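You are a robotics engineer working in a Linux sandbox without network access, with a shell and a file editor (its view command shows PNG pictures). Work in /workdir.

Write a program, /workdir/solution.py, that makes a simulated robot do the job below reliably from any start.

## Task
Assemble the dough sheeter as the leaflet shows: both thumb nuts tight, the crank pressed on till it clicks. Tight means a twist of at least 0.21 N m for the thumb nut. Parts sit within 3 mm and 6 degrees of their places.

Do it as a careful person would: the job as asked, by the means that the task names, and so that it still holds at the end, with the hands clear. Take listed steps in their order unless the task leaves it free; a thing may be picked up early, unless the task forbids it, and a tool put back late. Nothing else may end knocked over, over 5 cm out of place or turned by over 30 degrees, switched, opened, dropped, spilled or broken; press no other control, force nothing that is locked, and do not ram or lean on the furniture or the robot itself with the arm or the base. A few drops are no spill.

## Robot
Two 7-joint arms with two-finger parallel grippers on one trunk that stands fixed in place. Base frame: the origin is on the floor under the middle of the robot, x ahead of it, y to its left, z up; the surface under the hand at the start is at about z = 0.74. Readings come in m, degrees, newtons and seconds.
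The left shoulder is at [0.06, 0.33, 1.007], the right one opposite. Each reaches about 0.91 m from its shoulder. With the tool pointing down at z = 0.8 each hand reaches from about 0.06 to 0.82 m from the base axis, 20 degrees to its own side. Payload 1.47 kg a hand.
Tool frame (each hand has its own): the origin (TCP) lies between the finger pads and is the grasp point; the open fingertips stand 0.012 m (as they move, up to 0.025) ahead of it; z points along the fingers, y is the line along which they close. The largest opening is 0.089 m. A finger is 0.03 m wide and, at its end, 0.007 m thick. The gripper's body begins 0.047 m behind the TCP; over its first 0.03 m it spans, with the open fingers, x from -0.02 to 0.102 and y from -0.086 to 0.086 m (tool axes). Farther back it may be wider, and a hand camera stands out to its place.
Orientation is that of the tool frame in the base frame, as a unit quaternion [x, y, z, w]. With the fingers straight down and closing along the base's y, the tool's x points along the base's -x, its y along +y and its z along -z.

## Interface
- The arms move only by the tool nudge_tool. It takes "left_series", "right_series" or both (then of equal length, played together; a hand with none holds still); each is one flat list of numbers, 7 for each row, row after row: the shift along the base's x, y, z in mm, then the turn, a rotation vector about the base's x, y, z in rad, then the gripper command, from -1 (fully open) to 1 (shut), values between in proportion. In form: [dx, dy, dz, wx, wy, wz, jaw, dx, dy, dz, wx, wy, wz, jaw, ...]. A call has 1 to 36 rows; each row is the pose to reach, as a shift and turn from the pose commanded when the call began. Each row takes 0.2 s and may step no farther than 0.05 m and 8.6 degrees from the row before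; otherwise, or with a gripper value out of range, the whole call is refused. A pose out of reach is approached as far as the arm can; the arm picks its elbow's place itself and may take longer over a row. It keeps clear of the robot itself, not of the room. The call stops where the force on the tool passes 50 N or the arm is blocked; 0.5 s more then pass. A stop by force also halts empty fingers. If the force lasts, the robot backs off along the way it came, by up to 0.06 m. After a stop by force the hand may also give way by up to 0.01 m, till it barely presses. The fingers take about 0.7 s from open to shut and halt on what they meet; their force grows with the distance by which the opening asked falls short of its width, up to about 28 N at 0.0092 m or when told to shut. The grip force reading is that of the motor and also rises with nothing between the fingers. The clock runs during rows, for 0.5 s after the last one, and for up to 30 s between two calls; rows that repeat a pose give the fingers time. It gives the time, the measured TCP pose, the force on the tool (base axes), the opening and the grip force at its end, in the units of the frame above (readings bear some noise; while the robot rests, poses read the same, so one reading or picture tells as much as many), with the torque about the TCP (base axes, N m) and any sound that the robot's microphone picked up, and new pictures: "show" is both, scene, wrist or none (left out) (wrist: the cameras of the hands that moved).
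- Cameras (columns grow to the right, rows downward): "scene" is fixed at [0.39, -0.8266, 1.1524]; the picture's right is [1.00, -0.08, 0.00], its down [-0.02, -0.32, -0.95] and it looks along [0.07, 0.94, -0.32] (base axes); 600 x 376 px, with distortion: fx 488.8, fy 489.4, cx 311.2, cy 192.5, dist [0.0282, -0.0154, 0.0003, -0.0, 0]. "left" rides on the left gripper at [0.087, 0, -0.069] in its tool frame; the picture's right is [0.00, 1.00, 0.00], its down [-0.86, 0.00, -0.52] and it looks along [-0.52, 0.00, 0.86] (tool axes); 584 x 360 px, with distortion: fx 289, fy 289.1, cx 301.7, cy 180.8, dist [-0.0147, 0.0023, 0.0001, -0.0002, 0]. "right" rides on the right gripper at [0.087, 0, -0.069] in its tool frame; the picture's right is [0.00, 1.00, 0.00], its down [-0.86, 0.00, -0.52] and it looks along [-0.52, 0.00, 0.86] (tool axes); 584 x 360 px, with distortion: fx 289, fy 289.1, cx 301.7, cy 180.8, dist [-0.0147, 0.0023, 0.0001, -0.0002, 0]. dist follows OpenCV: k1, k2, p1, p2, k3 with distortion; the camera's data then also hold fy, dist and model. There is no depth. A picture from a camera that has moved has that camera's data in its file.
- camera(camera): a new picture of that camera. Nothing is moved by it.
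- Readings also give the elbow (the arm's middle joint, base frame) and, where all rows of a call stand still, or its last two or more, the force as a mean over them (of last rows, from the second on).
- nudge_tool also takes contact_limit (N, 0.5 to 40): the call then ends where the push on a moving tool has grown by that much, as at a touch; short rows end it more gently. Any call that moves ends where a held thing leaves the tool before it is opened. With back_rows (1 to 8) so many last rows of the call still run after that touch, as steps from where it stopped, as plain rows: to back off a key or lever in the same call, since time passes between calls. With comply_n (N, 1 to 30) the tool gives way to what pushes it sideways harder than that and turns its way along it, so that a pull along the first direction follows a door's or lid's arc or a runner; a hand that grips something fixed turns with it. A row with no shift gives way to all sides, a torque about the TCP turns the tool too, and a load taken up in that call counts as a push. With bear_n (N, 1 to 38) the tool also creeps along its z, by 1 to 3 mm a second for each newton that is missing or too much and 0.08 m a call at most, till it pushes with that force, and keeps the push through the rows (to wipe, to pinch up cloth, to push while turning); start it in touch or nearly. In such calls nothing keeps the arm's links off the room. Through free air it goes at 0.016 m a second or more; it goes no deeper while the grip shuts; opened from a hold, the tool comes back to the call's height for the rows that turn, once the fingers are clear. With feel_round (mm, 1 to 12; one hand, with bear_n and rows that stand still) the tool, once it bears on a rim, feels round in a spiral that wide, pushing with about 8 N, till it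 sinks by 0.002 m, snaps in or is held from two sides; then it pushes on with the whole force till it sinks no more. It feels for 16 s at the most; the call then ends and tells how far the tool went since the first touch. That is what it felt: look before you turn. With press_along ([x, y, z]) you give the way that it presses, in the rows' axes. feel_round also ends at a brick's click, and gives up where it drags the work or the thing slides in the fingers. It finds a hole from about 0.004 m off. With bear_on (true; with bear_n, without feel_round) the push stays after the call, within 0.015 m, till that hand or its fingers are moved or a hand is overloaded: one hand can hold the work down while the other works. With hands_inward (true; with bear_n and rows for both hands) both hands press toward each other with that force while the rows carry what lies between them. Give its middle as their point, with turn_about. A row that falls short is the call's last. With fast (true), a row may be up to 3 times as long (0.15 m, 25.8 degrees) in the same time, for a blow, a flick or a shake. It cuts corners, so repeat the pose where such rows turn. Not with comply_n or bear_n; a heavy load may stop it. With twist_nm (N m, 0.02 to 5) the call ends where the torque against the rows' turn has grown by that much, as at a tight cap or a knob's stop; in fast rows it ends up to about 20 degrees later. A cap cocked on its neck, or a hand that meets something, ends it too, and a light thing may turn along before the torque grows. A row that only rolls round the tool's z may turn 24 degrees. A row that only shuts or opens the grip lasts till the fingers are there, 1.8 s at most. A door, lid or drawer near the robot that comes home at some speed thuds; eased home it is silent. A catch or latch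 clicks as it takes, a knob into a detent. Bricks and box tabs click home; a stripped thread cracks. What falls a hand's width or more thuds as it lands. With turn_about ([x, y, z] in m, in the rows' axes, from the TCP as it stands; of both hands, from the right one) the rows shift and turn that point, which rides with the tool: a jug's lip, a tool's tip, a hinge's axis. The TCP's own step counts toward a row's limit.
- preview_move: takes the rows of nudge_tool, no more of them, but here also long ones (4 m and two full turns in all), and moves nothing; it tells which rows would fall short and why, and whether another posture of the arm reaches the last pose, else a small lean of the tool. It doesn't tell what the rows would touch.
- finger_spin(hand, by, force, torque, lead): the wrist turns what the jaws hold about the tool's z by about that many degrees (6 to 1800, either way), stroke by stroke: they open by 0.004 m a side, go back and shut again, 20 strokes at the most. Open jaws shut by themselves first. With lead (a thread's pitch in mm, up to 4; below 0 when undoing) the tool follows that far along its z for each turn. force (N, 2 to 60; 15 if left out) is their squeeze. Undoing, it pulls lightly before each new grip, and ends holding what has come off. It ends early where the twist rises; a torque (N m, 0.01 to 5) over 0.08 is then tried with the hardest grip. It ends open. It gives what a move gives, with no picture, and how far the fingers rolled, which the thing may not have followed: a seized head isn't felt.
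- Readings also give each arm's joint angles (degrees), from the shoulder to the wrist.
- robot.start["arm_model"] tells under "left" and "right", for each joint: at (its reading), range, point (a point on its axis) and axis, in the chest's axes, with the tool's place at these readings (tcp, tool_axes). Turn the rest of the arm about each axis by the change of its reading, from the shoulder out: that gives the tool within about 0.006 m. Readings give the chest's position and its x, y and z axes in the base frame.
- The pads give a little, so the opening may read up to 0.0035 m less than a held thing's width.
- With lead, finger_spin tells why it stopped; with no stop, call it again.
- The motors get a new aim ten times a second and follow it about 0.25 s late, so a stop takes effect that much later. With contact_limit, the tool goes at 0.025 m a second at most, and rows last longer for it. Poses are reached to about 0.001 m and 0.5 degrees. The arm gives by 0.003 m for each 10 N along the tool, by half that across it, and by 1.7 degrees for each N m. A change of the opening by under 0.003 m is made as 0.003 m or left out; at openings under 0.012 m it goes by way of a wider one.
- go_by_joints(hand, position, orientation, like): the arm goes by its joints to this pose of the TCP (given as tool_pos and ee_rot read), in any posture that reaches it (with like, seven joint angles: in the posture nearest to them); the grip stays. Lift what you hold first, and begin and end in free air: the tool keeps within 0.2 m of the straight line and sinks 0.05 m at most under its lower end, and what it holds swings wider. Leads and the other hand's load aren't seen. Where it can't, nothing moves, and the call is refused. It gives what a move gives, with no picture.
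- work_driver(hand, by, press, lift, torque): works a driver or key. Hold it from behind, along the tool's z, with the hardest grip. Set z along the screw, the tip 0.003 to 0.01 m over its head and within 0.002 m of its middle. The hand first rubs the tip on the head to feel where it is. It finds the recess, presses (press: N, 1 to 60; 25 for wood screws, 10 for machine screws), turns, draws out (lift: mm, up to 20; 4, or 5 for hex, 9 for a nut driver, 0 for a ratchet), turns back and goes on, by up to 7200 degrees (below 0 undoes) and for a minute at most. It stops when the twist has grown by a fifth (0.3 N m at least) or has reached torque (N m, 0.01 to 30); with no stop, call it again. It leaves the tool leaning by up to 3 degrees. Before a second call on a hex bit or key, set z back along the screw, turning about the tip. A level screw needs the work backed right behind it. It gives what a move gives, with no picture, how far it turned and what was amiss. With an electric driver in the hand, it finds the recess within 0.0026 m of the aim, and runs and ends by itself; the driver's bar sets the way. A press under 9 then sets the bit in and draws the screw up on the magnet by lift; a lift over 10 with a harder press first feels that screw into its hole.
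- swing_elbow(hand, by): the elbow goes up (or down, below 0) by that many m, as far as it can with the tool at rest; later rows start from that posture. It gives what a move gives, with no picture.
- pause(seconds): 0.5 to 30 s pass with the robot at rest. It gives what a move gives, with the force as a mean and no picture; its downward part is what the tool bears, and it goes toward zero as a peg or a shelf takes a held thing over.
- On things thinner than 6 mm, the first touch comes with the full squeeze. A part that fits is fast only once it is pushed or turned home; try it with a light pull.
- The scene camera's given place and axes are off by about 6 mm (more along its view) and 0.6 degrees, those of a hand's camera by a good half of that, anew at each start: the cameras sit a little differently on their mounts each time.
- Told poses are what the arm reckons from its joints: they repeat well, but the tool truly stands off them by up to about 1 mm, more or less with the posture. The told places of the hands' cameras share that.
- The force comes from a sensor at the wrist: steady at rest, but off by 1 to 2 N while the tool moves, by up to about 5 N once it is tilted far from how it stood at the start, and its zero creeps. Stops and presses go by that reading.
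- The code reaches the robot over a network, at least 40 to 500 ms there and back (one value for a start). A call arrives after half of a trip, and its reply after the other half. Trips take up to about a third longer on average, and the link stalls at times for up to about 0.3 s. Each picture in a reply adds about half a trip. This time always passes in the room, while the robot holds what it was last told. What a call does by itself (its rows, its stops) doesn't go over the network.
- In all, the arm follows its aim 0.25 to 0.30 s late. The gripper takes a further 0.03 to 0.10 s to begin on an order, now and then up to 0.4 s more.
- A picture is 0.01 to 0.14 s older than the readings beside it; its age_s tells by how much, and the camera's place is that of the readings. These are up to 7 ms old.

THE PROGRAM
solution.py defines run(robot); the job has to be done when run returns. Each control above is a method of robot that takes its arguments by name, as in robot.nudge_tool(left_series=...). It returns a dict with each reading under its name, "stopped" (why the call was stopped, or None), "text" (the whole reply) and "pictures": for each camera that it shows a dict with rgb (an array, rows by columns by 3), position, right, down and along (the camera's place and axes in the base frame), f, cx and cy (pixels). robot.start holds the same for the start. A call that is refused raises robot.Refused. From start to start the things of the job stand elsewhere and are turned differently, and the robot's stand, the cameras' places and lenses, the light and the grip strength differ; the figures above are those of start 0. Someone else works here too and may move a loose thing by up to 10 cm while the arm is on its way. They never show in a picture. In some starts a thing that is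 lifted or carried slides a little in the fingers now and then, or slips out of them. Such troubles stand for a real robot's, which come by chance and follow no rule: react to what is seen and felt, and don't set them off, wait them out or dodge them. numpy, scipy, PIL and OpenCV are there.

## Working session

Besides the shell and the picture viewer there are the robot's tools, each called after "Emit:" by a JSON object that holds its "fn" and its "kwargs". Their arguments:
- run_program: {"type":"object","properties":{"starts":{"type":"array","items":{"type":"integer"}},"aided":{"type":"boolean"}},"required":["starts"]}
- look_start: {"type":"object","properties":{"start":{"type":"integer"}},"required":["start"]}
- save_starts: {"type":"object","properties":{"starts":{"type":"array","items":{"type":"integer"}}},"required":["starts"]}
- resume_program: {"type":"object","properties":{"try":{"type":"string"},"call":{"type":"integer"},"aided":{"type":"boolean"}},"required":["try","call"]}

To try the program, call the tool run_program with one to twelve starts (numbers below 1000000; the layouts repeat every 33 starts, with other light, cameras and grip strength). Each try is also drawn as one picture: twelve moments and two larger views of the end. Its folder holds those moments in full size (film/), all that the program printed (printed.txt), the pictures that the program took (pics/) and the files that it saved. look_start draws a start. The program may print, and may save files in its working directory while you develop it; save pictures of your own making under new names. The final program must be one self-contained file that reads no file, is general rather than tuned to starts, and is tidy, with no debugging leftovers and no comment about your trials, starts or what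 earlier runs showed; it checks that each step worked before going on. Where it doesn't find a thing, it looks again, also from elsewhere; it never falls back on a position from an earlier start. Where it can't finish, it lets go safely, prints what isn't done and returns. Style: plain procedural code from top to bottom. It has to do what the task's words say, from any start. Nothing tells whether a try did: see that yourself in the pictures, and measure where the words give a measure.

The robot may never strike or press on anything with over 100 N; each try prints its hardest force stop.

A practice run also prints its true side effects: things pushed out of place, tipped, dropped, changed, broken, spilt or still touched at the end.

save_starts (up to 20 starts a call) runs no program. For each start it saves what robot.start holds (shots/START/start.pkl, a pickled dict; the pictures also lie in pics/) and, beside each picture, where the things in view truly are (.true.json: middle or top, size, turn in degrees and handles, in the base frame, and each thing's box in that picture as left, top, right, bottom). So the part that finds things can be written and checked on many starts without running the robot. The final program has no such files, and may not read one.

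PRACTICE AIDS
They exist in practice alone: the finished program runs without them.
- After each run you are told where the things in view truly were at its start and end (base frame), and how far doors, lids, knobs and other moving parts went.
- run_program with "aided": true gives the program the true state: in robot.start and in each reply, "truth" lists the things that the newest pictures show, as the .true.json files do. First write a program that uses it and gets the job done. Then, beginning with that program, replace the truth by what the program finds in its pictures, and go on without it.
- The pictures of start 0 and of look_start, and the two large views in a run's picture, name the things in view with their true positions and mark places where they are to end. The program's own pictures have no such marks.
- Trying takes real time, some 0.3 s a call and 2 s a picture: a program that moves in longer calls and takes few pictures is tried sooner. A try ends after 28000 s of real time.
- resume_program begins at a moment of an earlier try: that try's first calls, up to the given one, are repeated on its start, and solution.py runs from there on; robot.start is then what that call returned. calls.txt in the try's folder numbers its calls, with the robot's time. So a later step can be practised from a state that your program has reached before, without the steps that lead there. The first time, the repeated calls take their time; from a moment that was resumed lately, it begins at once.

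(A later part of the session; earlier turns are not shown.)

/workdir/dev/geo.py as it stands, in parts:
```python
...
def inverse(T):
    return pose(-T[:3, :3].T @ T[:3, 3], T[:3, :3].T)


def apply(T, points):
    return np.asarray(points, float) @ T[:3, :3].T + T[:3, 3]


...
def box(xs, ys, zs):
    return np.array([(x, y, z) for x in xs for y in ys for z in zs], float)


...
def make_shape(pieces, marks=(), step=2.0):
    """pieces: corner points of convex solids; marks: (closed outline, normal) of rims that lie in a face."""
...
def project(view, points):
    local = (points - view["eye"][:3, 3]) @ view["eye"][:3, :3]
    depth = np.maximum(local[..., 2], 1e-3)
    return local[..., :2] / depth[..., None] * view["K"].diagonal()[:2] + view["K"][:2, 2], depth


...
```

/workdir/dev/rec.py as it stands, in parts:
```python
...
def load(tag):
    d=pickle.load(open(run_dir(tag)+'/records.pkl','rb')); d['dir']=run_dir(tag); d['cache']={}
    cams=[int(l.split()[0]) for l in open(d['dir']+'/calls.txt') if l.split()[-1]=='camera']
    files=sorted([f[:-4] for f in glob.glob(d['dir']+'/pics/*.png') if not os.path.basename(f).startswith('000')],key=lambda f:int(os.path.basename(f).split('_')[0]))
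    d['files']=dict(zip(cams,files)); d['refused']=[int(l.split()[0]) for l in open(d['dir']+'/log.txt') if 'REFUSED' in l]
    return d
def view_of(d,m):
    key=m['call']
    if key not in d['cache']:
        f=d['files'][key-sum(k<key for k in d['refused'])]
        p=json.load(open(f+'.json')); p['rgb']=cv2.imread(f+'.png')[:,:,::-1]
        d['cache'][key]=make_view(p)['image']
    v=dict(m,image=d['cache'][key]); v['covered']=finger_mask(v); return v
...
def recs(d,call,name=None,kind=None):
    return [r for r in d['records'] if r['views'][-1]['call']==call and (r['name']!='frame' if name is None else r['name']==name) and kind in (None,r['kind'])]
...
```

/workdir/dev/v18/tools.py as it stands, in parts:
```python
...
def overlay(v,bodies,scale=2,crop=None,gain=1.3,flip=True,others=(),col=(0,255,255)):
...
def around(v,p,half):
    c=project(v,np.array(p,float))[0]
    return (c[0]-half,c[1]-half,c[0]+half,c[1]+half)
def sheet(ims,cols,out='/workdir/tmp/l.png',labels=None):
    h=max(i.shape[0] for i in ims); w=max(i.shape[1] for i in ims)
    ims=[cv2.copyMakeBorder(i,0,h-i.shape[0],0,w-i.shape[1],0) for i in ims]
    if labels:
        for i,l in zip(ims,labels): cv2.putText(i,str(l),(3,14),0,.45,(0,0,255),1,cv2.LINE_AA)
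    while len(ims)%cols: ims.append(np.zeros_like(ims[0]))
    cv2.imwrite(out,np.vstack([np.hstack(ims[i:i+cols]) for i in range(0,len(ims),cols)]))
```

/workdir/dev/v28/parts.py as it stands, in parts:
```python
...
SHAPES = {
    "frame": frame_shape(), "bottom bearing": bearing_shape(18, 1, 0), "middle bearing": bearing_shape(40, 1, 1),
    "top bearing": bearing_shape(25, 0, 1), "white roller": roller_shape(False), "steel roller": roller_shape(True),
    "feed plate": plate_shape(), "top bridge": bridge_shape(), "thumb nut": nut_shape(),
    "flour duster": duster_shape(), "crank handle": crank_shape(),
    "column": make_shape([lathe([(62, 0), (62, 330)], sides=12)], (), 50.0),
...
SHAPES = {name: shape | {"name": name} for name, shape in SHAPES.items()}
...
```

```bash
cd /workdir/dev; export OMP_NUM_THREADS=1 OPENBLAS_NUM_THREADS=1; cat > q14.py <<'E'
from rec import *
d=load('32_426'); ims=[]; labels=[]
for call in (358,362,367,373,377,387,415,419,428):
    r=recs(d,call) 
    ms=[m for rr in d['records'] for m in rr['views'] if m['call']==call]
    if not ms: continue
    rr=[rr for rr in d['records'] for m in rr['views'] if m['call']==call][-1]
    v=view_of(d,ms[-1]); F=rr['frame']
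    c=apply(F,np.array((70,198,15.)))
    dep=project(v,c)[1]; half=55*289/dep
    ims.append(overlay(v,[(SHAPES['board'],F)],scale=240/half,crop=around(v,c,half),gain=1.15)); labels.append(call)
sheet(ims,3,labels=labels)
E
python3 q14.py
```

```text
(no output)
```

View /workdir/tmp/l.png

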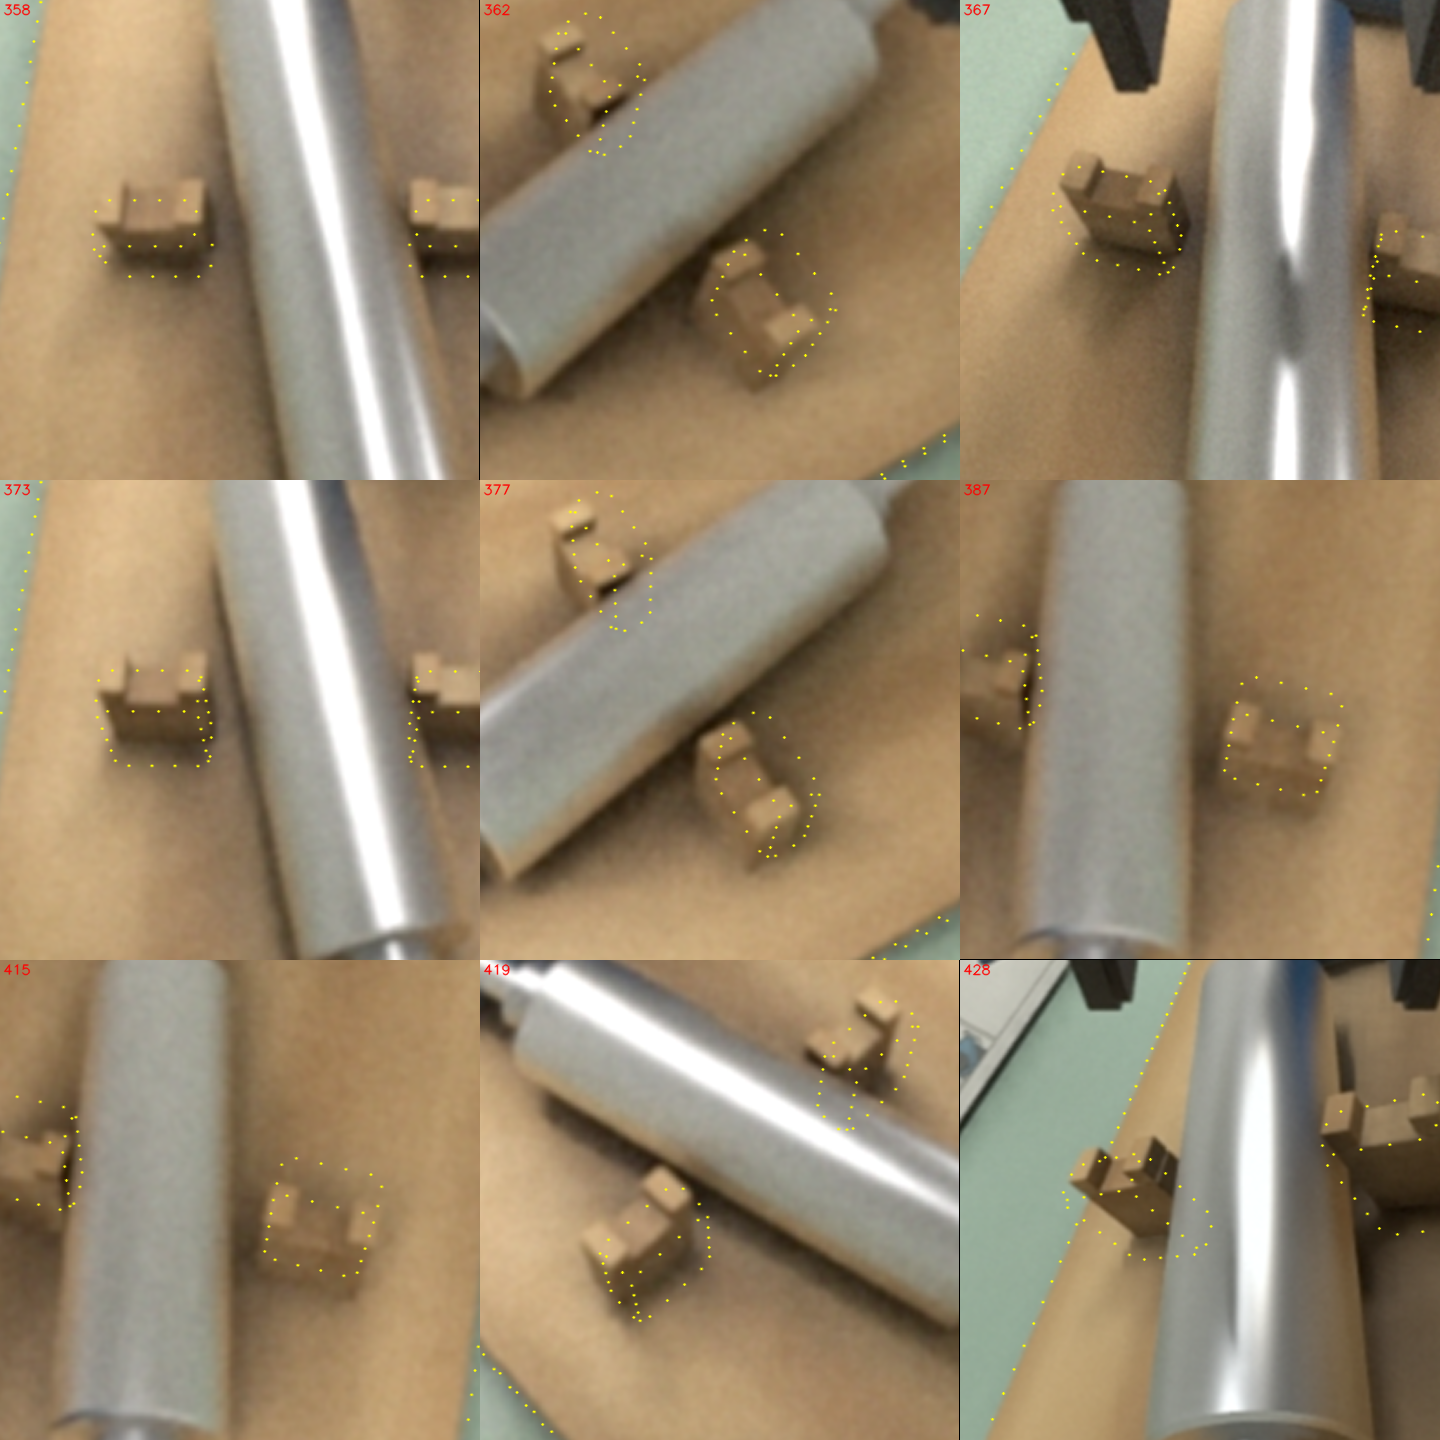

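```bash
cd /workdir/dev; export OMP_NUM_THREADS=1 OPENBLAS_NUM_THREADS=1; cat > q14.py <<'E'
from rec import *
def rest(x,y,w=11,t=5,h=29,n=4.8,hn=22):
    return [box((x-w,x+w),(y-t,y+t),(0,hn)),box((x-w,x-n),(y-t,y+t),(hn,h)),box((x+n,x+w),(y-t,y+t),(hn,h))]
P=[box((-180,130),(-420,420),(-12,0))]
for x in (19,89):
    for y in (194,366): P+=rest(x,y)
P+=[box((71,115),(y-4,y+4),(0,8)) for y in (-350,-250)]
P+=[box((x-15,x+15),(-367,-313),(0,16)) for x in (0,-105)]
S=make_shape(P,(),3.0)
tag=sys.argv[1]; target=np.array(eval(sys.argv[2]),float); d=load(tag); ims=[]; labels=[]; seen=set(); c=[]
for rr in d['records']:
    for m in rr['views']:
        if m['call'] in seen or rr['frame'] is None: continue
        seen.add(m['call']); F=rr['frame']; p=apply(F,target)
        q=apply(inverse(m['eye']),p)
        if q[2]>60 and abs(q[0]/q[2])<0.8 and abs(q[1]/q[2])<0.45 and m['call']>int(sys.argv[4]): c.append((q[2],m['call'],m,F))
for dep,call,m,F in sorted(c,key=lambda t:t[:2])[:6]:
    v=view_of(d,m); p=apply(F,target); half=float(sys.argv[3])*289/dep
    ims.append(overlay(v,[(S,F)],scale=230/half,crop=around(v,p,half),gain=1.15)); labels.append(call)
sheet(ims,3,labels=labels)
E
python3 q14.py 32_426 "(54,194,15)" 55 340; cp ../tmp/l.png ../tmp/l1.png;  python3 q14.py 32_426 "(54,366,15)" 55 0
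```

```text
(no output)
```

View /workdir/tmp/l1.png

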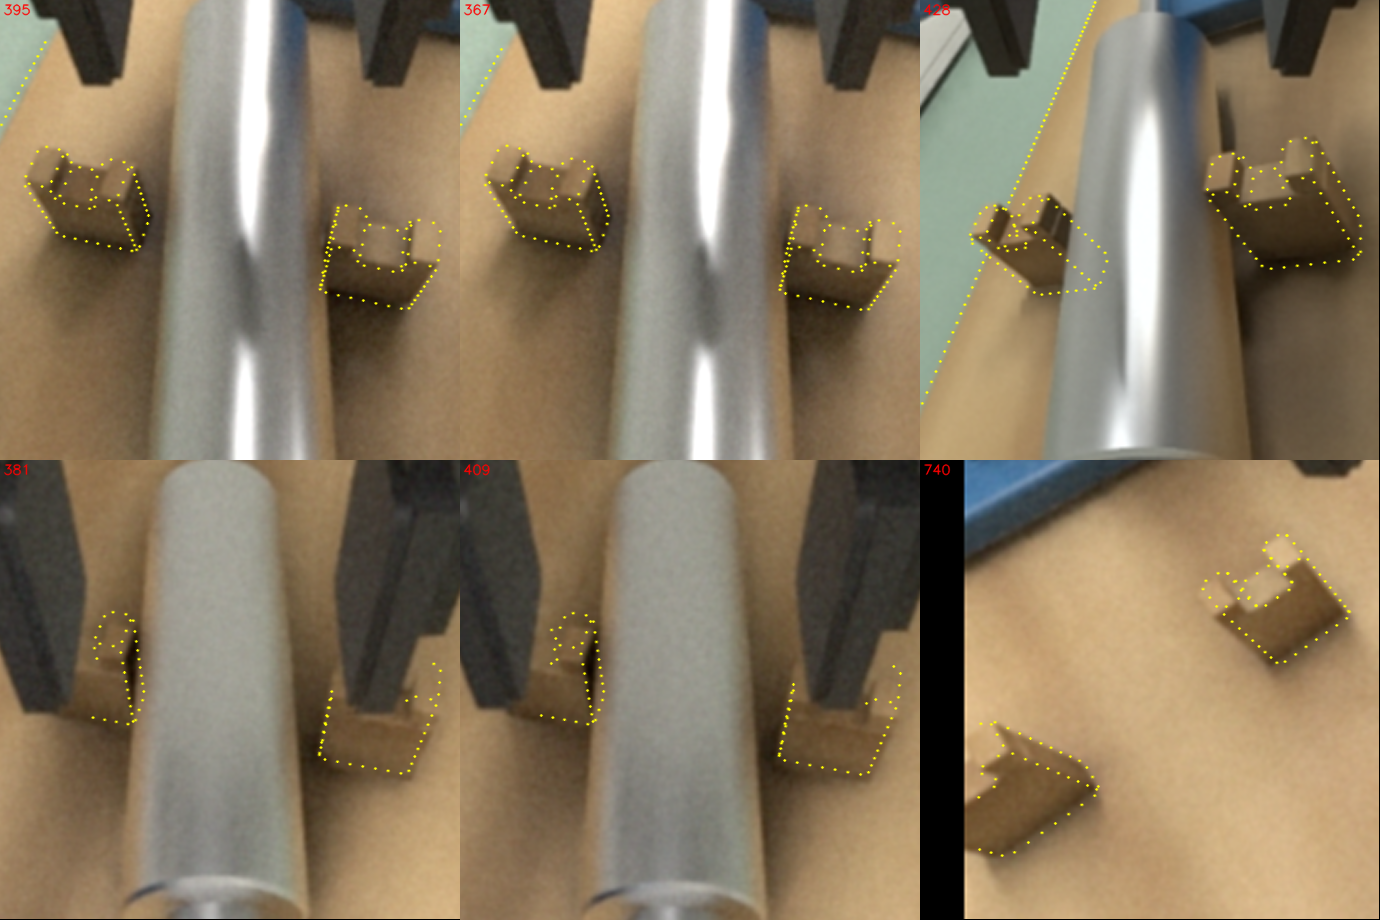

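View /workdir/tmp/l.png

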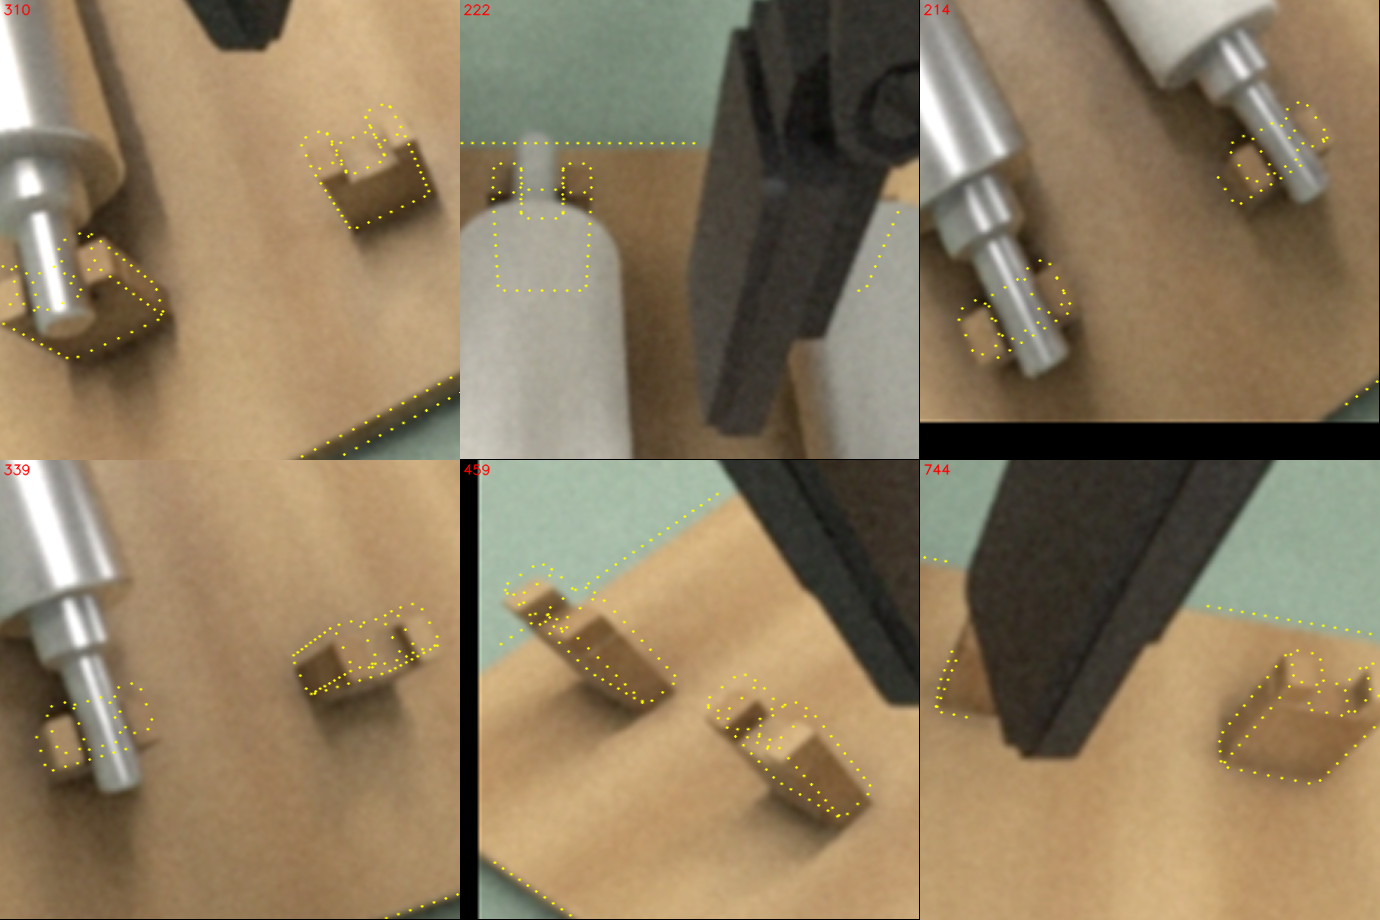

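```bash
cd /workdir/dev; export OMP_NUM_THREADS=1 OPENBLAS_NUM_THREADS=1; python3 q14.py 32_426 "(93,-300,5)" 75 620; cp ../tmp/l.png ../tmp/l1.png;  python3 q14.py 32_426 "(-52,-340,10)" 90 590
```

```text
(no output)
```

View /workdir/tmp/l1.png

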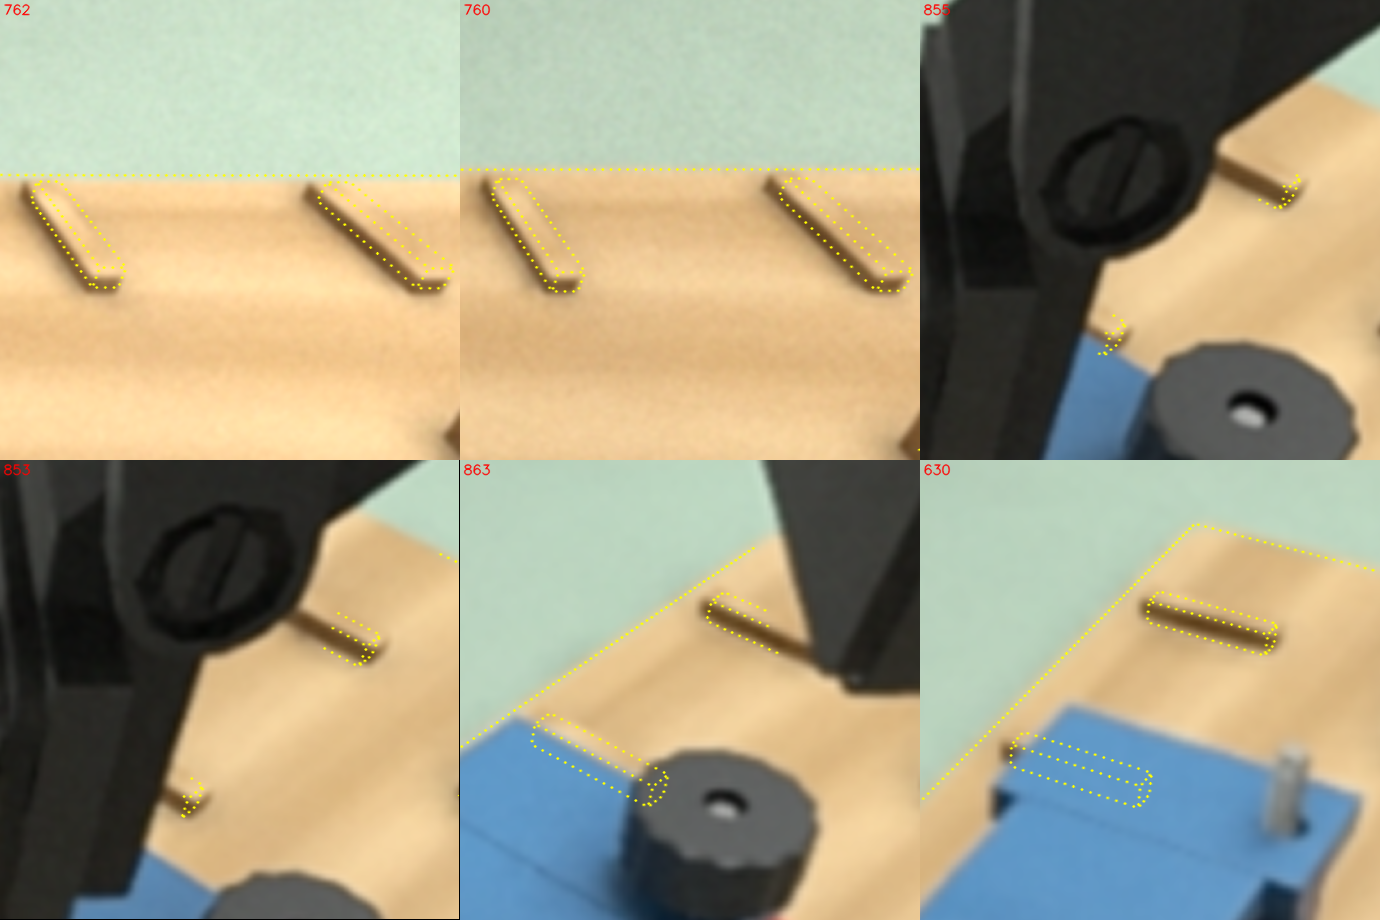

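View /workdir/tmp/l.png

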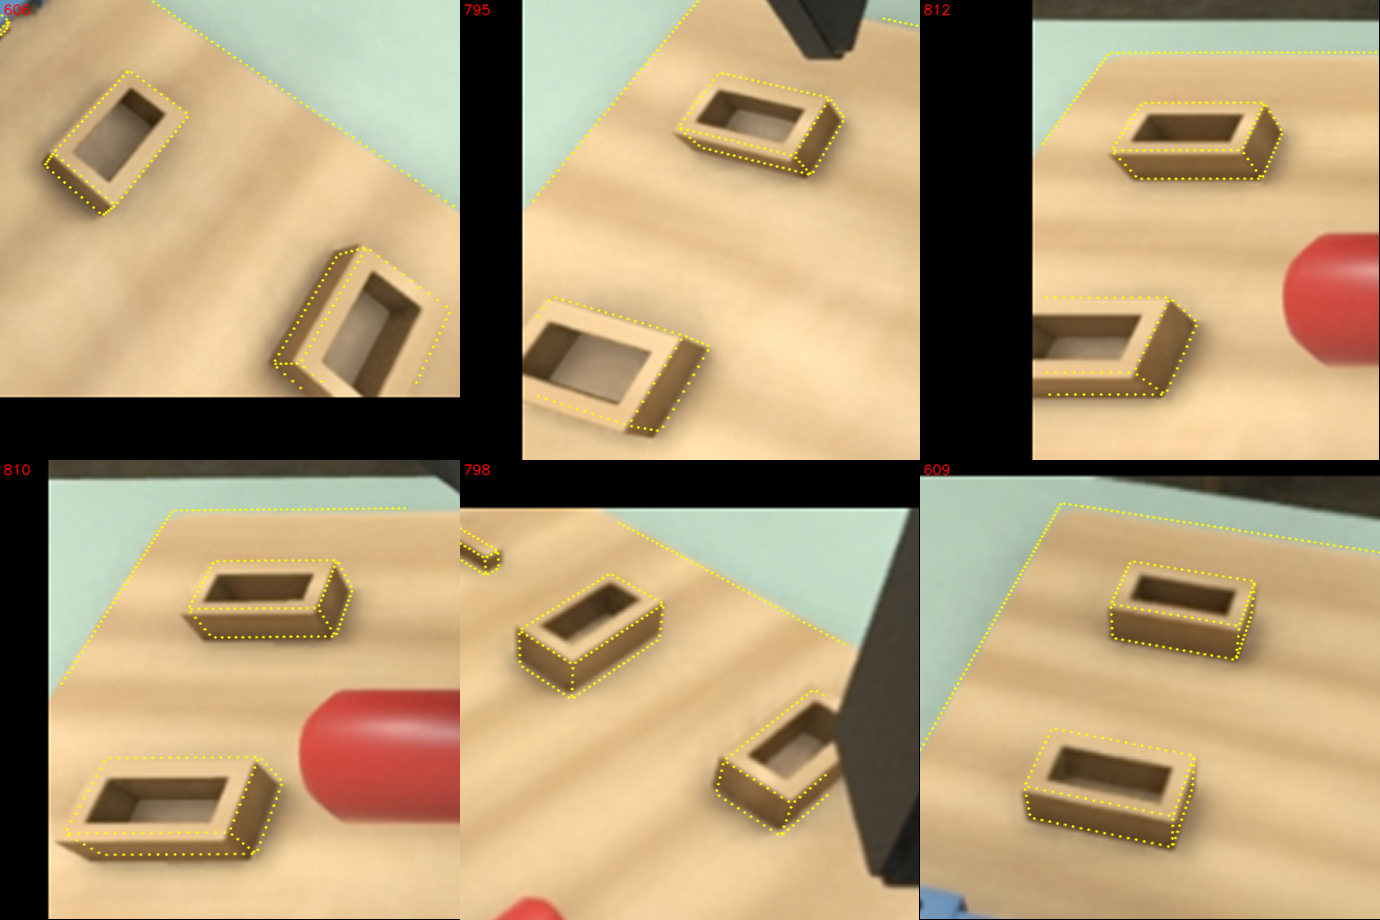

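```bash
cd /workdir/dev; cat arm.py | sed -n 60,165p; grep -n "middle bearing" /workdir/runs/032_start425/log.txt | head -5; awk '$1>=196 && $1<=262' /workdir/runs/032_start425/log.txt | cut -c1-200 | head -70
```

```text
    joints = np.tile([0.0, 0, 0, 100, 0, 75, 0], (len(tools), 1))
    joints[:, 0] = np.degrees(np.arctan2(wrist[:, 1], wrist[:, 0])) * arm["axes"][0, 2]
    turn, _, axes, _ = forward(arm, joints)
    joints[:, 6] = np.degrees(np.arctan2((np.cross(turn[:, :, 1], tools[:, :3, 1]) * axes[:, 6]).sum(axis=1),
                                         (turn[:, :, 1] * tools[:, :3, 1]).sum(axis=1)))
    for _ in range(22):
        turn, place, axes, points = forward(arm, joints)
        miss = np.c_[(tools[:, :3, 3] - place) / 300, rotvec(tools[:, :3, :3] @ turn.transpose(0, 2, 1))]
        jacobian = np.concatenate([np.cross(axes, place[:, None] - points) / 300, axes], axis=2)
        jacobian[:, 2] = 0
        step = jacobian @ np.linalg.solve(jacobian.transpose(0, 2, 1) @ jacobian + 0.002 * np.eye(6), miss[..., None])
        joints += np.degrees(step[..., 0] / np.maximum(1, abs(step).max(axis=1) / 0.4))
    joints[:, 6] = (joints[:, 6] + 180) % 360 - 180
    low, high = arm["range"].T.copy()
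    low[3], high[3], low[4], high[4], low[5], high[5] = 28, 176, -100, 100, 2, 165
    ease = np.minimum(joints - low, high - joints).min(axis=1)
    return joints, np.where(np.linalg.norm(miss, axis=1) < 0.005, ease, -90)


def line(start, end, step=35.0, turn_step=8.0):
    """Poses in even steps from start (left out) to end."""
    distance, angle = apart(start, end)
    count = int(max(1, np.ceil(distance / step), np.ceil(angle / turn_step)))
    return [twisted(start, twist_between(start, end) * k / count) for k in range(1, count + 1)]


def rows_for(hand, path):
    arm = arms[hand]
    jaw = float(np.clip(1 - 2 * arm["asked"] / OPEN, -1, 1))
    return [float(value) for T in path for value in (*twist_between(arm["aim"], T), jaw)]


def play(hand, path, **options):
    """Sends the hand along a list of poses; returns the last reply, which tells of any stop."""
    arm, first = arms[hand], 0
    while first < len(path):
        part, start = path[first:first + 36], arm["aim"]
        swept = np.cumsum([apart(a, b)[1] for a, b in zip([start] + part, part)])
        part = part[:np.count_nonzero(swept < 170)]
        reply = note(world["robot"].nudge_tool(**{hand + "_series": rows_for(hand, part)}, **options))
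        arm["aim"], first = part[-1], first + len(part)
        if OUT_OF_REACH in reply["text"] and not reply["stopped"]:
            reply = reply | {"stopped": OUT_OF_REACH}
        if "on the row's line" in reply["text"]:
            way = unit(part[-1][:3, 3] - start[:3, 3])
            arm["aim"] = shifted(part[-1], way * (way @ (arm["tool"][:3, 3] - part[-1][:3, 3])))
        elif reply["stopped"]:
            arm["aim"] = arm["tool"]
        if reply["stopped"]:
            break
    return reply


def move(hand, to, step=35.0, rest=0, **options):
    return play(hand, line(arms[hand]["aim"], to, step) + [to] * rest, **options)


def set_jaws(hand, opening):
    arms[hand]["asked"] = opening
    return play(hand, [arms[hand]["aim"]] * 2)


def bear(hand, way, rows, **options):
    """Pushes in a direction with a set force, for so many rows."""
    arm = arms[hand]
    note(world["robot"].nudge_tool(**{hand + "_series": rows_for(hand, [arm["aim"]] * rows)}, **options,
                                   press_along=[float(value) for value in way]))
    arm["aim"] = arm["tool"]


def heading(hand, T, last_joint):
    """The direction in which the camera stands off the TCP, in degrees, counting whole turns as the wrist does."""
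    arm = arms[hand]
    outward = T[:3, 3] - 245 * T[:3, 2] - arm["points"][0]
    side = swing(T[:3, 2], -Z) @ T[:3, 0]
    rough = np.degrees(np.arctan2(outward[1], outward[0])) - last_joint * arm["axes"][6] @ arm["tool at"][:3, 2]
    return rough + (np.degrees(np.arctan2(side[1], side[0])) - rough + 180) % 360 - 180


def route(hand, start, end, step=30.0):
    """Poses from start to end along which the wrist rolls the way round that its last joint allows."""
    lean, end_lean = (rotvec(swing(-Z, T[:3, 2])) for T in (start, end))
    level = swing(start[:3, 2], -Z) @ start[:3, :3]
    roll = heading(hand, end, postures(hand, end)[0][0, 6]) - heading(hand, start, arms[hand]["joints"][6])
    shift, turn = end[:3, 3] - start[:3, 3], abs(roll) + np.degrees(np.linalg.norm(end_lean - lean))
    count = int(max(1, np.ceil(np.linalg.norm(shift) / step), np.ceil(turn / 8)))
    return [pose(start[:3, 3] + share * shift,
                 Rotation.from_rotvec(lean + share * (end_lean - lean)).as_matrix() @ rot(Z, share * roll) @ level)
            for share in np.linspace(0, 1, count + 1)]


def look(hand):
    arm = arms[hand]
    view = make_view(world["robot"].camera(camera=hand)["pictures"][hand])
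    told = arm["tool"] @ CAMERA
    view.update(hand=hand, told=told, eye=told @ arm["mount"], tool=arm["tool"], opening=arm["opening"])
    view["covered"] = finger_mask(view)
    return view


def finger_mask(view):
    mask = np.zeros(view["image"].shape[:2], np.uint8)
    for piece in finger_pieces(view["opening"]):
        pixels = np.clip(project(view, apply(view["tool"], piece))[0], -3000, 3000)
        cv2.fillConvexPoly(mask, cv2.convexHull(pixels.round().astype(np.int32)), 1)
    return cv2.dilate(mask, np.ones((7, 7))) > 0
106: 189  319 install: middle bearing <0.0 -85.0 78.0|0 0 0>
107: 189  319  inspect: middle bearing<-208.0 57.8 4.6|-5 -90 -5>s0.51
108: 197  329   search middle bearing<-207.8 59.0 4.8|-5 -90 -5>s0.51 True err[0.3 -0.4 0.4]t90
109: 197  329   refind middle bearing (193, 197) [0.2 1.2 0.2 0.1 -0.0 0.3] 0.52 err[0.3 -0.4 0.4]t90
111: 197  329  plan middle bearing<-207.8 59.0 4.8|-5 -90 -5>s0.51 <0.0 -85.0 78.0|0 0 0> -> (right c5.0 grip(w23 c0.5 tip[-0.1 0.0 -9.2] z[-0.5 0.0 -0.9]) tool<-220.1 60.3 17.1|153 -8 88> spot=None)
 197  329   search middle bearing<-207.8 59.0 4.8|-5 -90 -5>s0.51 True err[0.3 -0.4 0.4]t90
 197  329   refind middle bearing (193, 197) [0.2 1.2 0.2 0.1 -0.0 0.3] 0.52 err[0.3 -0.4 0.4]t90
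 197  329  =inspect True
 197  329  plan middle bearing<-207.8 59.0 4.8|-5 -90 -5>s0.51 <0.0 -85.0 78.0|0 0 0> -> (right c5.0 grip(w23 c0.5 tip[-0.1 0.0 -9.2] z[-0.5 0.0 -0.9]) tool<-220.1 60.3 17.1|153 -8 88> spot=None)
 197  329  pick_up: right middle bearing<-207.8 59.0 4.8|-5 -90 -5>s0.51 <-207.8 59.0 4.8|-5 -90 -5> grip(w23 c0.5 tip[-0.1 0.0 -9.2] z[-0.5 0.0 -0.9])
 204  351   refind middle bearing (204) [-0.3 -0.2 0.5 -0.0 -0.2 -0.3] 0.54 err[-0.0 -0.6 0.8]t90
 207  356   jaws right 0 -> 23.20 F [0.3 -0.2 -0.4]
 207  356   lift_off: right
 209  363    >>  TOUCH right at [-118.0 60.8 48.1] F [-0.5 -0.4 -0.6] w 23.20
 209  363   =lift_off True
 209  363  =pick_up True
 209  363  put_in: right <0.0 -85.0 78.0|0 0 0>
 209  363   choose_goal right <0.0 -85.0 78.0|0 0 0> -> (<0.0 -85.0 78.0|0 0 0>, 0.53)
 213  368   refind middle bearing (213) [-1.1 0.1 2.7 -0.1 -4.1 0.0] 0.45 err[5.8 -0.1 2.0]t0
 213  368   refind frame (213) [0.3 0.0 -0.1 -0.0 -0.2 0.0] 0.54 
 215  372   refind middle bearing (215) [-0.2 0.1 -0.1 0.0 0.0 -0.0] 0.47 err[4.6 0.3 1.4]t4
 215  372   refind frame (215) [0.1 -0.1 0.1 -0.0 -0.0 -0.1] 0.50 
 215  372   line_up right <0.0 -85.0 78.0|0 0 0> -> (<14.1 -85.2 87.5|-172 0 53>, 0.53)
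 217  375   >>  TOUCH right at [14.9 -84.6 153.3] F [-0.3 -0.6 0.1] w 22.80
 217  375   bear: right [0.0 -0.0 -1.0] 2
 218  392    >>  the right tool went since the first touch: [0.0015, 0.0037, -0.0016] right at [16.4 -80.8 151.7] F [0.0 -0.7 6.3] w 22.80
 218  392   =bear None
 220  394   choose_goal right <0.0 -85.0 78.0|0 0 0> -> (<0.0 -85.0 78.0|0 0 0>, 3.37)
 223  396   refind middle bearing (223) [-0.1 0.0 0.1 -0.1 -0.0 -0.0] 0.46 err[5.0 0.7 1.4]t4
 223  396   refind frame (223) [0.4 0.1 -0.1 -0.1 -0.2 -0.0] 0.50 
 224  398   >>  TOUCH right at [13.1 -86.4 176.4] F [-0.8 -0.7 0.3] w 22.80
 226  399   refind middle bearing (226) [-0.7 0.1 -0.9 -0.2 -0.4 0.0] 0.52 err[4.2 0.7 0.7]t4
 226  399   refind frame (226) [-0.1 0.0 -0.3 -0.1 -0.1 -0.0] 0.50 
 227  401   >>  TOUCH right at [13.8 -85.8 175.9] F [-0.5 -0.6 0.2] w 22.80
 229  402   refind middle bearing (229) [-0.2 -0.0 -0.0 -0.1 0.0 0.0] 0.51 err[4.6 0.2 0.8]t4
 229  402   refind frame (229) [-0.3 -0.0 0.1 -0.1 -0.1 -0.0] 0.53 
 230  405   >>  TOUCH right at [14.8 -86.3 166.1] F [0.8 -0.1 -0.3] w 22.80
 232  406   refind middle bearing (232) [-0.1 0.0 -0.0 -0.0 0.0 0.1] 0.52 err[3.6 -0.3 -0.0]t4
 232  406   refind frame (232) [-0.1 -0.1 -0.2 -0.1 -0.1 -0.1] 0.48 
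 234  409   refind middle bearing (234) [-0.2 -0.0 0.0 0.0 0.0 0.0] 0.52 err[3.6 -0.3 0.7]t4
 234  409   refind frame (234) [0.4 -0.0 0.1 -0.0 -0.1 -0.1] 0.50 
 234  409   line_up right <0.0 -85.0 78.0|0 0 0> -> (<15.6 -85.4 88.1|-172 0 53>, 3.37)
 236  412   >>  TOUCH right at [15.6 -86.2 153.1] F [-0.2 -0.4 0.4] w 22.80
 239  415   >>  TOUCH right at [16.2 -86.4 153.3] F [-0.5 -0.5 0.2] w 22.80
 242  418   >>  TOUCH right at [15.8 -85.9 153.1] F [-0.2 -0.4 0.2] w 22.80
 245  421   >>  TOUCH right at [15.2 -85.4 153.3] F [-0.2 -0.6 0.2] w 22.80
 248  424   >>  TOUCH right at [14.8 -86.0 153.2] F [-0.1 -0.5 0.5] w 22.80
 251  428   >>  TOUCH right at [14.9 -87.3 153.4] F [-0.1 -0.4 0.2] w 22.80
 254  431   >>  TOUCH right at [16.6 -87.3 153.2] F [-0.3 -0.1 0.2] w 22.80
 256  432   choose_goal right <0.0 -85.0 78.0|0 0 0> -> (<0.0 -85.0 78.0|0 0 0>, 1.80)
 259  434   refind middle bearing (259) [-0.8 -0.5 0.0 0.5 0.0 -0.3] 0.52 err[3.5 -0.1 0.8]t4
 259  434   refind frame (259) [0.4 0.1 0.1 -0.0 -0.2 0.1] 0.52 
 261  437   refind middle bearing (261) [0.1 -0.0 -0.0 0.1 0.0 -0.1] 0.56 err[2.9 -0.1 0.1]t4
 261  437   refind frame (261) [0.0 0.3 -0.1 0.0 -0.0 -0.1] 0.51 
 261  437   line_up right <0.0 -85.0 78.0|0 0 0> -> (<16.0 -84.5 87.9|172 0 -53>, 1.80)
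```

```bash
cd /workdir/dev; awk '$1>=262' /workdir/runs/032_start425/log.txt | grep -v refind | cut -c1-200 | head -70; grep -h "went since" /workdir/runs/0[23]*/log.txt | cut -c1-160 | head -40
```

```text
 263  440   >>  TOUCH right at [15.8 -84.8 153.5] F [-0.3 -0.6 0.3] w 22.80
 263  440   bear: right [0.0 -0.0 -1.0] 2
 264  455    >>  the right tool went since the first touch: [0.004, -0.0004, -0.0178] | stopped in row 2 (right hand): it sank and bears again, or is held from two sides right at [19.8 -85.4 135.3] F 
 264  455   =bear None
 267  458   >>  TOUCH right at [19.6 -84.7 134.9] F [3.3 0.1 -3.6] w 22.80
 270  461   >>  TOUCH right at [19.8 -84.7 135.7] F [-0.1 -0.9 -3.0] w 22.80
 273  464   >>  TOUCH right at [19.5 -84.6 133.3] F [0.8 0.0 -4.9] w 22.80
 276  467   >>  TOUCH right at [19.4 -85.3 133.7] F [2.0 1.7 -3.8] w 22.80
 279  470   >>  TOUCH right at [19.6 -85.7 133.9] F [0.4 0.0 -2.8] w 22.80
 282  473   >>  TOUCH right at [19.4 -85.3 134.3] F [-0.2 0.3 -3.2] w 22.80
 285  476   >>  TOUCH right at [19.6 -84.7 134.7] F [-1.8 -0.2 -2.8] w 22.80
 288  480   >>  TOUCH right at [19.7 -84.9 136.1] F [-1.4 -0.6 -1.2] w 22.80
 291  483   >>  TOUCH right at [19.7 -84.8 134.3] F [1.0 -2.6 -3.8] w 22.80
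 294  486   >>  TOUCH right at [19.1 -84.5 134.0] F [3.1 -1.0 -1.2] w 22.80
 297  489   >>  TOUCH right at [19.6 -85.1 132.6] F [2.4 0.3 -3.7] w 22.80
 300  492   >>  TOUCH right at [19.2 -85.7 133.7] F [2.6 0.2 -2.8] w 22.80
 303  495   >>  TOUCH right at [19.4 -85.8 133.7] F [-0.3 1.3 -5.0] w 22.80
 306  498   >>  TOUCH right at [19.6 -85.8 134.0] F [-2.1 1.7 -2.7] w 22.80
 308  500  =put_in False
 308  500  set_down: right <-208.4 58.6 5.2|-5 -90 -5>
 315  512   >>  TOUCH right at [-218.0 60.2 24.9] F [0.8 0.1 -0.2] w 22.80
 316  513   jaws right 31.00 -> 30.40 F [0.6 0.0 -0.2]
 318  515  =set_down True
 318  515  inspect: middle bearing<-207.9 59.3 9.0|-5 -90 -5>s0.00
 321  522   >> swing_elbow  left at [-95.6 425.8 337.3] F [-0.3 -0.2 -0.4] w 88.80
 331  534   search middle bearing<-208.2 59.4 4.2|-5 -90 -5>s0.57 True err[0.1 0.3 -0.1]t90
 331  534  =inspect True
 331  534  plan middle bearing<-208.2 59.4 4.2|-5 -90 -5>s0.57 <0.0 -85.0 78.0|0 0 0> -> (right c5.0 grip(w23 c0.4 tip[1.1 0.0 10.9] z[0.5 0.0 0.9]) tool<-218.9 60.5 15.6|153 -8 88> spot=None)
 331  534  pick_up: right middle bearing<-208.2 59.4 4.2|-5 -90 -5>s0.57 <-208.2 59.4 4.2|5 90 -5> grip(w23 c0.4 tip[1.1 0.0 10.9] z[0.5 0.0 0.9])
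 342  560   jaws right 0 -> 23.20 F [0.3 -0.3 -0.4]
 342  560   lift_off: right
 344  567    >>  TOUCH right at [-115.5 60.6 47.8] F [-0.6 0.5 -0.2] w 22.80
 344  567   =lift_off True
 344  567  =pick_up True
 344  567  put_in: right <0.0 -85.0 78.0|0 0 0>
 344  567   choose_goal right <0.0 -85.0 78.0|0 0 0> -> (<0.0 -85.0 78.0|0 180 0>, 3.49)
 348  573   choose_goal right <0.0 -85.0 78.0|0 0 0> -> (<0.0 -85.0 78.0|0 180 0>, 6.55)
 353  578   >>  TOUCH right at [12.5 -85.0 173.0] F [-0.2 -0.2 -0.2] w 22.80
 357  582   line_up right <0.0 -85.0 78.0|0 0 0> -> (<12.6 -85.3 85.3|-172 -1 51>, 6.55)
 359  586   >>  TOUCH right at [12.9 -85.3 151.2] F [-0.7 0.1 0.6] w 22.80
 361  588   choose_goal right <0.0 -85.0 78.0|0 0 0> -> (<0.0 -85.0 78.0|0 180 -0>, 6.25)
 366  592   line_up right <0.0 -85.0 78.0|0 0 0> -> (<12.2 -85.4 85.2|-172 -0 51>, 6.25)
 368  596   >>  TOUCH right at [12.6 -85.3 151.3] F [0.4 -0.3 0.5] w 22.80
 371  599   >>  TOUCH right at [12.9 -85.2 151.2] F [-0.3 -0.1 0.3] w 22.80
 374  602   >>  TOUCH right at [12.9 -83.8 151.3] F [-0.5 -0.3 0.5] w 22.80
 377  605   >>  TOUCH right at [12.8 -84.0 151.2] F [0.1 -0.7 0.0] w 22.80
 380  608   >>  TOUCH right at [12.5 -84.6 151.1] F [0.5 -0.5 -0.3] w 22.80
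 383  611   >>  TOUCH right at [12.7 -86.7 151.1] F [0.2 0.0 0.6] w 22.80
 386  614   >>  TOUCH right at [12.9 -85.8 151.3] F [-0.3 -0.5 0.6] w 22.80
 388  616   choose_goal right <0.0 -85.0 78.0|0 0 0> -> (<0.0 -85.0 78.0|0 180 0>, 6.27)
 393  620   line_up right <0.0 -85.0 78.0|0 0 0> -> (<12.5 -85.4 85.0|-172 -0 51>, 6.27)
 395  624   >>  TOUCH right at [12.9 -85.1 151.3] F [-0.7 -0.4 0.7] w 22.80
 398  627   >>  TOUCH right at [13.9 -85.4 151.2] F [-0.7 -0.4 0.4] w 22.80
 401  630   >>  TOUCH right at [13.5 -84.5 151.1] F [-0.8 -0.4 0.2] w 22.80
 404  633   >>  TOUCH right at [12.8 -84.4 151.2] F [-0.5 -0.4 0.4] w 22.80
 407  636   >>  TOUCH right at [12.8 -85.8 151.1] F [0.4 0.2 0.2] w 22.80
 410  639   >>  TOUCH right at [12.7 -86.1 151.0] F [0.2 -0.6 0.3] w 22.80
 413  642   >>  TOUCH right at [13.0 -86.0 151.0] F [-0.7 -0.6 0.6] w 22.80
 416  645   >>  TOUCH right at [14.7 -84.6 150.9] F [-0.6 -0.2 0.9] w 22.80
 419  648   >>  TOUCH right at [13.6 -83.5 151.1] F [-0.6 -0.2 0.5] w 22.80
 422  651   >>  TOUCH right at [12.8 -83.4 151.2] F [-0.2 -0.4 1.1] w 22.80
 425  654   >>  TOUCH right at [12.7 -84.1 151.3] F [2.6 0.5 -0.4] w 22.80
 428  657   >>  TOUCH right at [12.5 -86.7 151.5] F [3.0 -0.1 0.4] w 22.80
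 431  660   >>  TOUCH right at [12.6 -87.4 151.2] F [-0.1 0.0 0.9] w 22.80
 434  664   >>  TOUCH right at [14.1 -87.0 151.2] F [-0.4 -0.5 1.0] w 22.80
 437  666   >>  TOUCH right at [14.8 -86.0 151.0] F [-0.3 -0.1 0.1] w 22.80
 439  668  =put_in False
 439  668  set_down: right <-208.3 59.1 5.9|5 90 -5>
 445  678   >>  TOUCH right at [-215.6 59.6 23.3] F [0.5 0.4 0.3] w 22.80
 446  680   jaws right 31.00 -> 30.40 F [0.5 0.1 -0.1]
 440  803    >>  the right tool went since the first touch: [-0.0009, -0.003, -0.0025] | stopped in row 2 (right hand): it sank and bears again, or is held from
 394  766    >>  the right tool went since the first touch: [-0.0022, 0.0004, -0.0007] right at [-62.2 58.0 100.8] F [-0.8 -0.5 4.4] w 5.10
 571 1273    >>  the right tool went since the first touch: [-0.0004, -0.0004, -0.0076] | stopped in row 2 (right hand): it sank and bears again, or is held fro
 615 1514    >>  the right tool went since the first touch: [-0.0013, 0.0007, 0.0004] right at [26.2 -122.5 125.6] F [1.5 -5.6 -2.5] w 10.80
 477  786    >>  the right tool went since the first touch: [-0.0003, -0.0001, -0.0009] right at [51.6 -57.9 98.7] F [-9.2 -3.5 9.1] w 5.50
 574  939    >>  the left tool went since the first touch: [-0.0006, 0.0003, -0.0077] | stopped in row 2 (left hand): it sank and bears again, or is held from t
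 667 1376    >>  the right tool went since the first touch: [0.0011, 0.0125, -0.0002] | stopped in row 2 (right hand): it sank and bears again, or is held from 
 543  917    >>  the right tool went since the first touch: [0.0003, 0.0015, -0.0012] right at [-58.4 59.2 100.2] F [-9.3 -0.4 5.9] w 5.20
 613 1035    >>  the left tool went since the first touch: [-0.0016, 0.0007, -0.0082] | stopped in row 2 (left hand): it sank and bears again, or is held from t
 491  914    >>  the left tool went since the first touch: [-0.0008, 0.0008, -0.0075] | stopped in row 2 (left hand): it sank and bears again, or is held from t
 508  913    >>  the right tool went since the first touch: [0.0007, -0.0021, -0.0011] right at [54.6 -59.5 100.5] F [6.3 5.2 -0.6] w 5.20
 603 1087    >>  the left tool went since the first touch: [-0.0004, 0.0004, -0.0078] | stopped in row 2 (left hand): it sank and bears again, or is held from t
 700 1554    >>  the right tool went since the first touch: [-0.0001, 0.0127, -0.0005] | stopped in row 2 (right hand): it sank and bears again, or is held from
 538 1100    >>  the left tool went since the first touch: [-0.0003, 0.0, -0.001] left at [20.9 85.0 163.6] F [1.5 1.5 7.0] w 27.50
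 587 1366    >>  the right tool went since the first touch: [-0.0003, -0.0003, -0.0009] right at [-17.6 -86.0 164.4] F [7.4 9.7 3.4] w 27.20
 619 1565    >>  the right tool went since the first touch: [-0.0013, 0.0146, -0.0028] | stopped in row 2 (right hand): it sank and bears again, or is held from
 666 1306    >>  the right tool went since the first touch: [0.0001, 0.0, -0.0005] right at [20.7 84.9 164.9] F [-7.1 -6.3 9.3] w 28.10
 774 1807    >>  the right tool went since the first touch: [-0.0006, 0.0147, -0.0061] | stopped in row 2 (right hand): it sank and bears again, or is held from
 689 1104    >>  the right tool went since the first touch: [-0.0022, 0.0017, -0.0017] right at [-61.3 59.7 99.0] F [-6.3 2.5 5.4] w 5.60
 818 1477    >>  the right tool went since the first touch: [-0.0007, -0.0008, -0.0001] right at [-20.1 -84.5 165.2] F [0.6 9.4 4.9] w 27.90
 664 1582    >>  the right tool went since the first touch: [-0.0025, 0.0001, -0.0013] right at [25.1 -123.3 123.5] F [1.0 -5.3 -1.3] w 10.80
 715 1699    >>  the left tool went since the first touch: [-0.0012, 0.0001, 0.0] left at [-0.8 -0.0 172.4] F [-2.4 2.4 9.1] w 36.00
 360  617    >>  the left tool went since the first touch: [0.0004, -0.0015, -0.0002] left at [18.6 82.7 103.0] F [0.4 3.6 3.6] w 22.80
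 698 1471    >>  the right tool went since the first touch: [-0.0006, 0.0145, -0.0031] | stopped in row 2 (right hand): it sank and bears again, or is held from
 602 1233    >>  the right tool went since the first touch: [-0.0002, -0.0037, -0.0031] | stopped in row 2 (right hand): it sank and bears again, or is held fro
 635 1306    >>  the right tool went since the first touch: [-0.0021, 0.0026, -0.0022] | stopped in row 2 (right hand): it sank and bears again, or is held from
 697 1426    >>  the left tool went since the first touch: [-0.0003, 0.0008, -0.0076] | stopped in row 2 (left hand): it sank and bears again, or is held from t
 479  863    >>  the right tool went since the first touch: [-0.0006, 0.0003, -0.0016] right at [-0.4 -0.2 140.8] F [6.0 2.2 2.6] w 46.90
 571 1202    >>  the right tool went since the first touch: [-0.0003, -0.0008, -0.0005] right at [-21.3 -88.7 170.5] F [-3.7 6.8 7.2] w 27.30
 617 1438    >>  the right tool went since the first touch: [-0.0005, 0.0005, 0.0014] right at [26.3 -123.9 127.6] F [0.8 -5.2 -2.4] w 11.20
 525  924    >>  the right tool went since the first touch: [-0.0002, -0.0003, -0.0003] | stopped in row 2 (right hand): it sank and bears again, or is held fro
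 623 1405    >>  the right tool went since the first touch: [0.001, 0.0006, 0.0008] right at [28.4 -122.9 125.9] F [-3.0 -6.7 -5.1] w 11.20
 657 1468    >>  the right tool went since the first touch: [-0.0003, 0.0008, 0.0011] | stops so far: 1 right at [27.1 -122.9 126.4] F [0.7 -4.9 -2.4] w 10.80
 667 1489    >>  the right tool went since the first touch: [-0.0015, -0.0014, 0.0004] | stopped in row 2 (right hand): it sank and bears again, or is held from
 466  788    >>  the right tool went since the first touch: [-0.0007, -0.0044, -0.0037] | stopped in row 2 (right hand): it sank and bears again, or is held fro
 497  836    >>  the right tool went since the first touch: [-0.0004, 0.0003, -0.0116] | stopped in row 2 (right hand): it sank and bears again, or is held from
 660 1416    >>  the right tool went since the first touch: [0.001, 0.0005, -0.0012] right at [28.3 -123.4 125.1] F [0.2 -6.3 -2.1] w 11.00
 546  916    >>  the left tool went since the first touch: [-0.0009, -0.0002, -0.0001] left at [16.9 84.9 132.4] F [0.8 -1.7 4.9] w 22.90
 813 1669    >>  the right tool went since the first touch: [0.0016, 0.0004, -0.0019] right at [28.9 -122.4 124.8] F [0.2 -6.5 -2.6] w 11.10
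 533  980    >>  the right tool went since the first touch: [-0.0005, -0.0033, -0.0033] | stopped in row 2 (right hand): it sank and bears again, or is held fro
```

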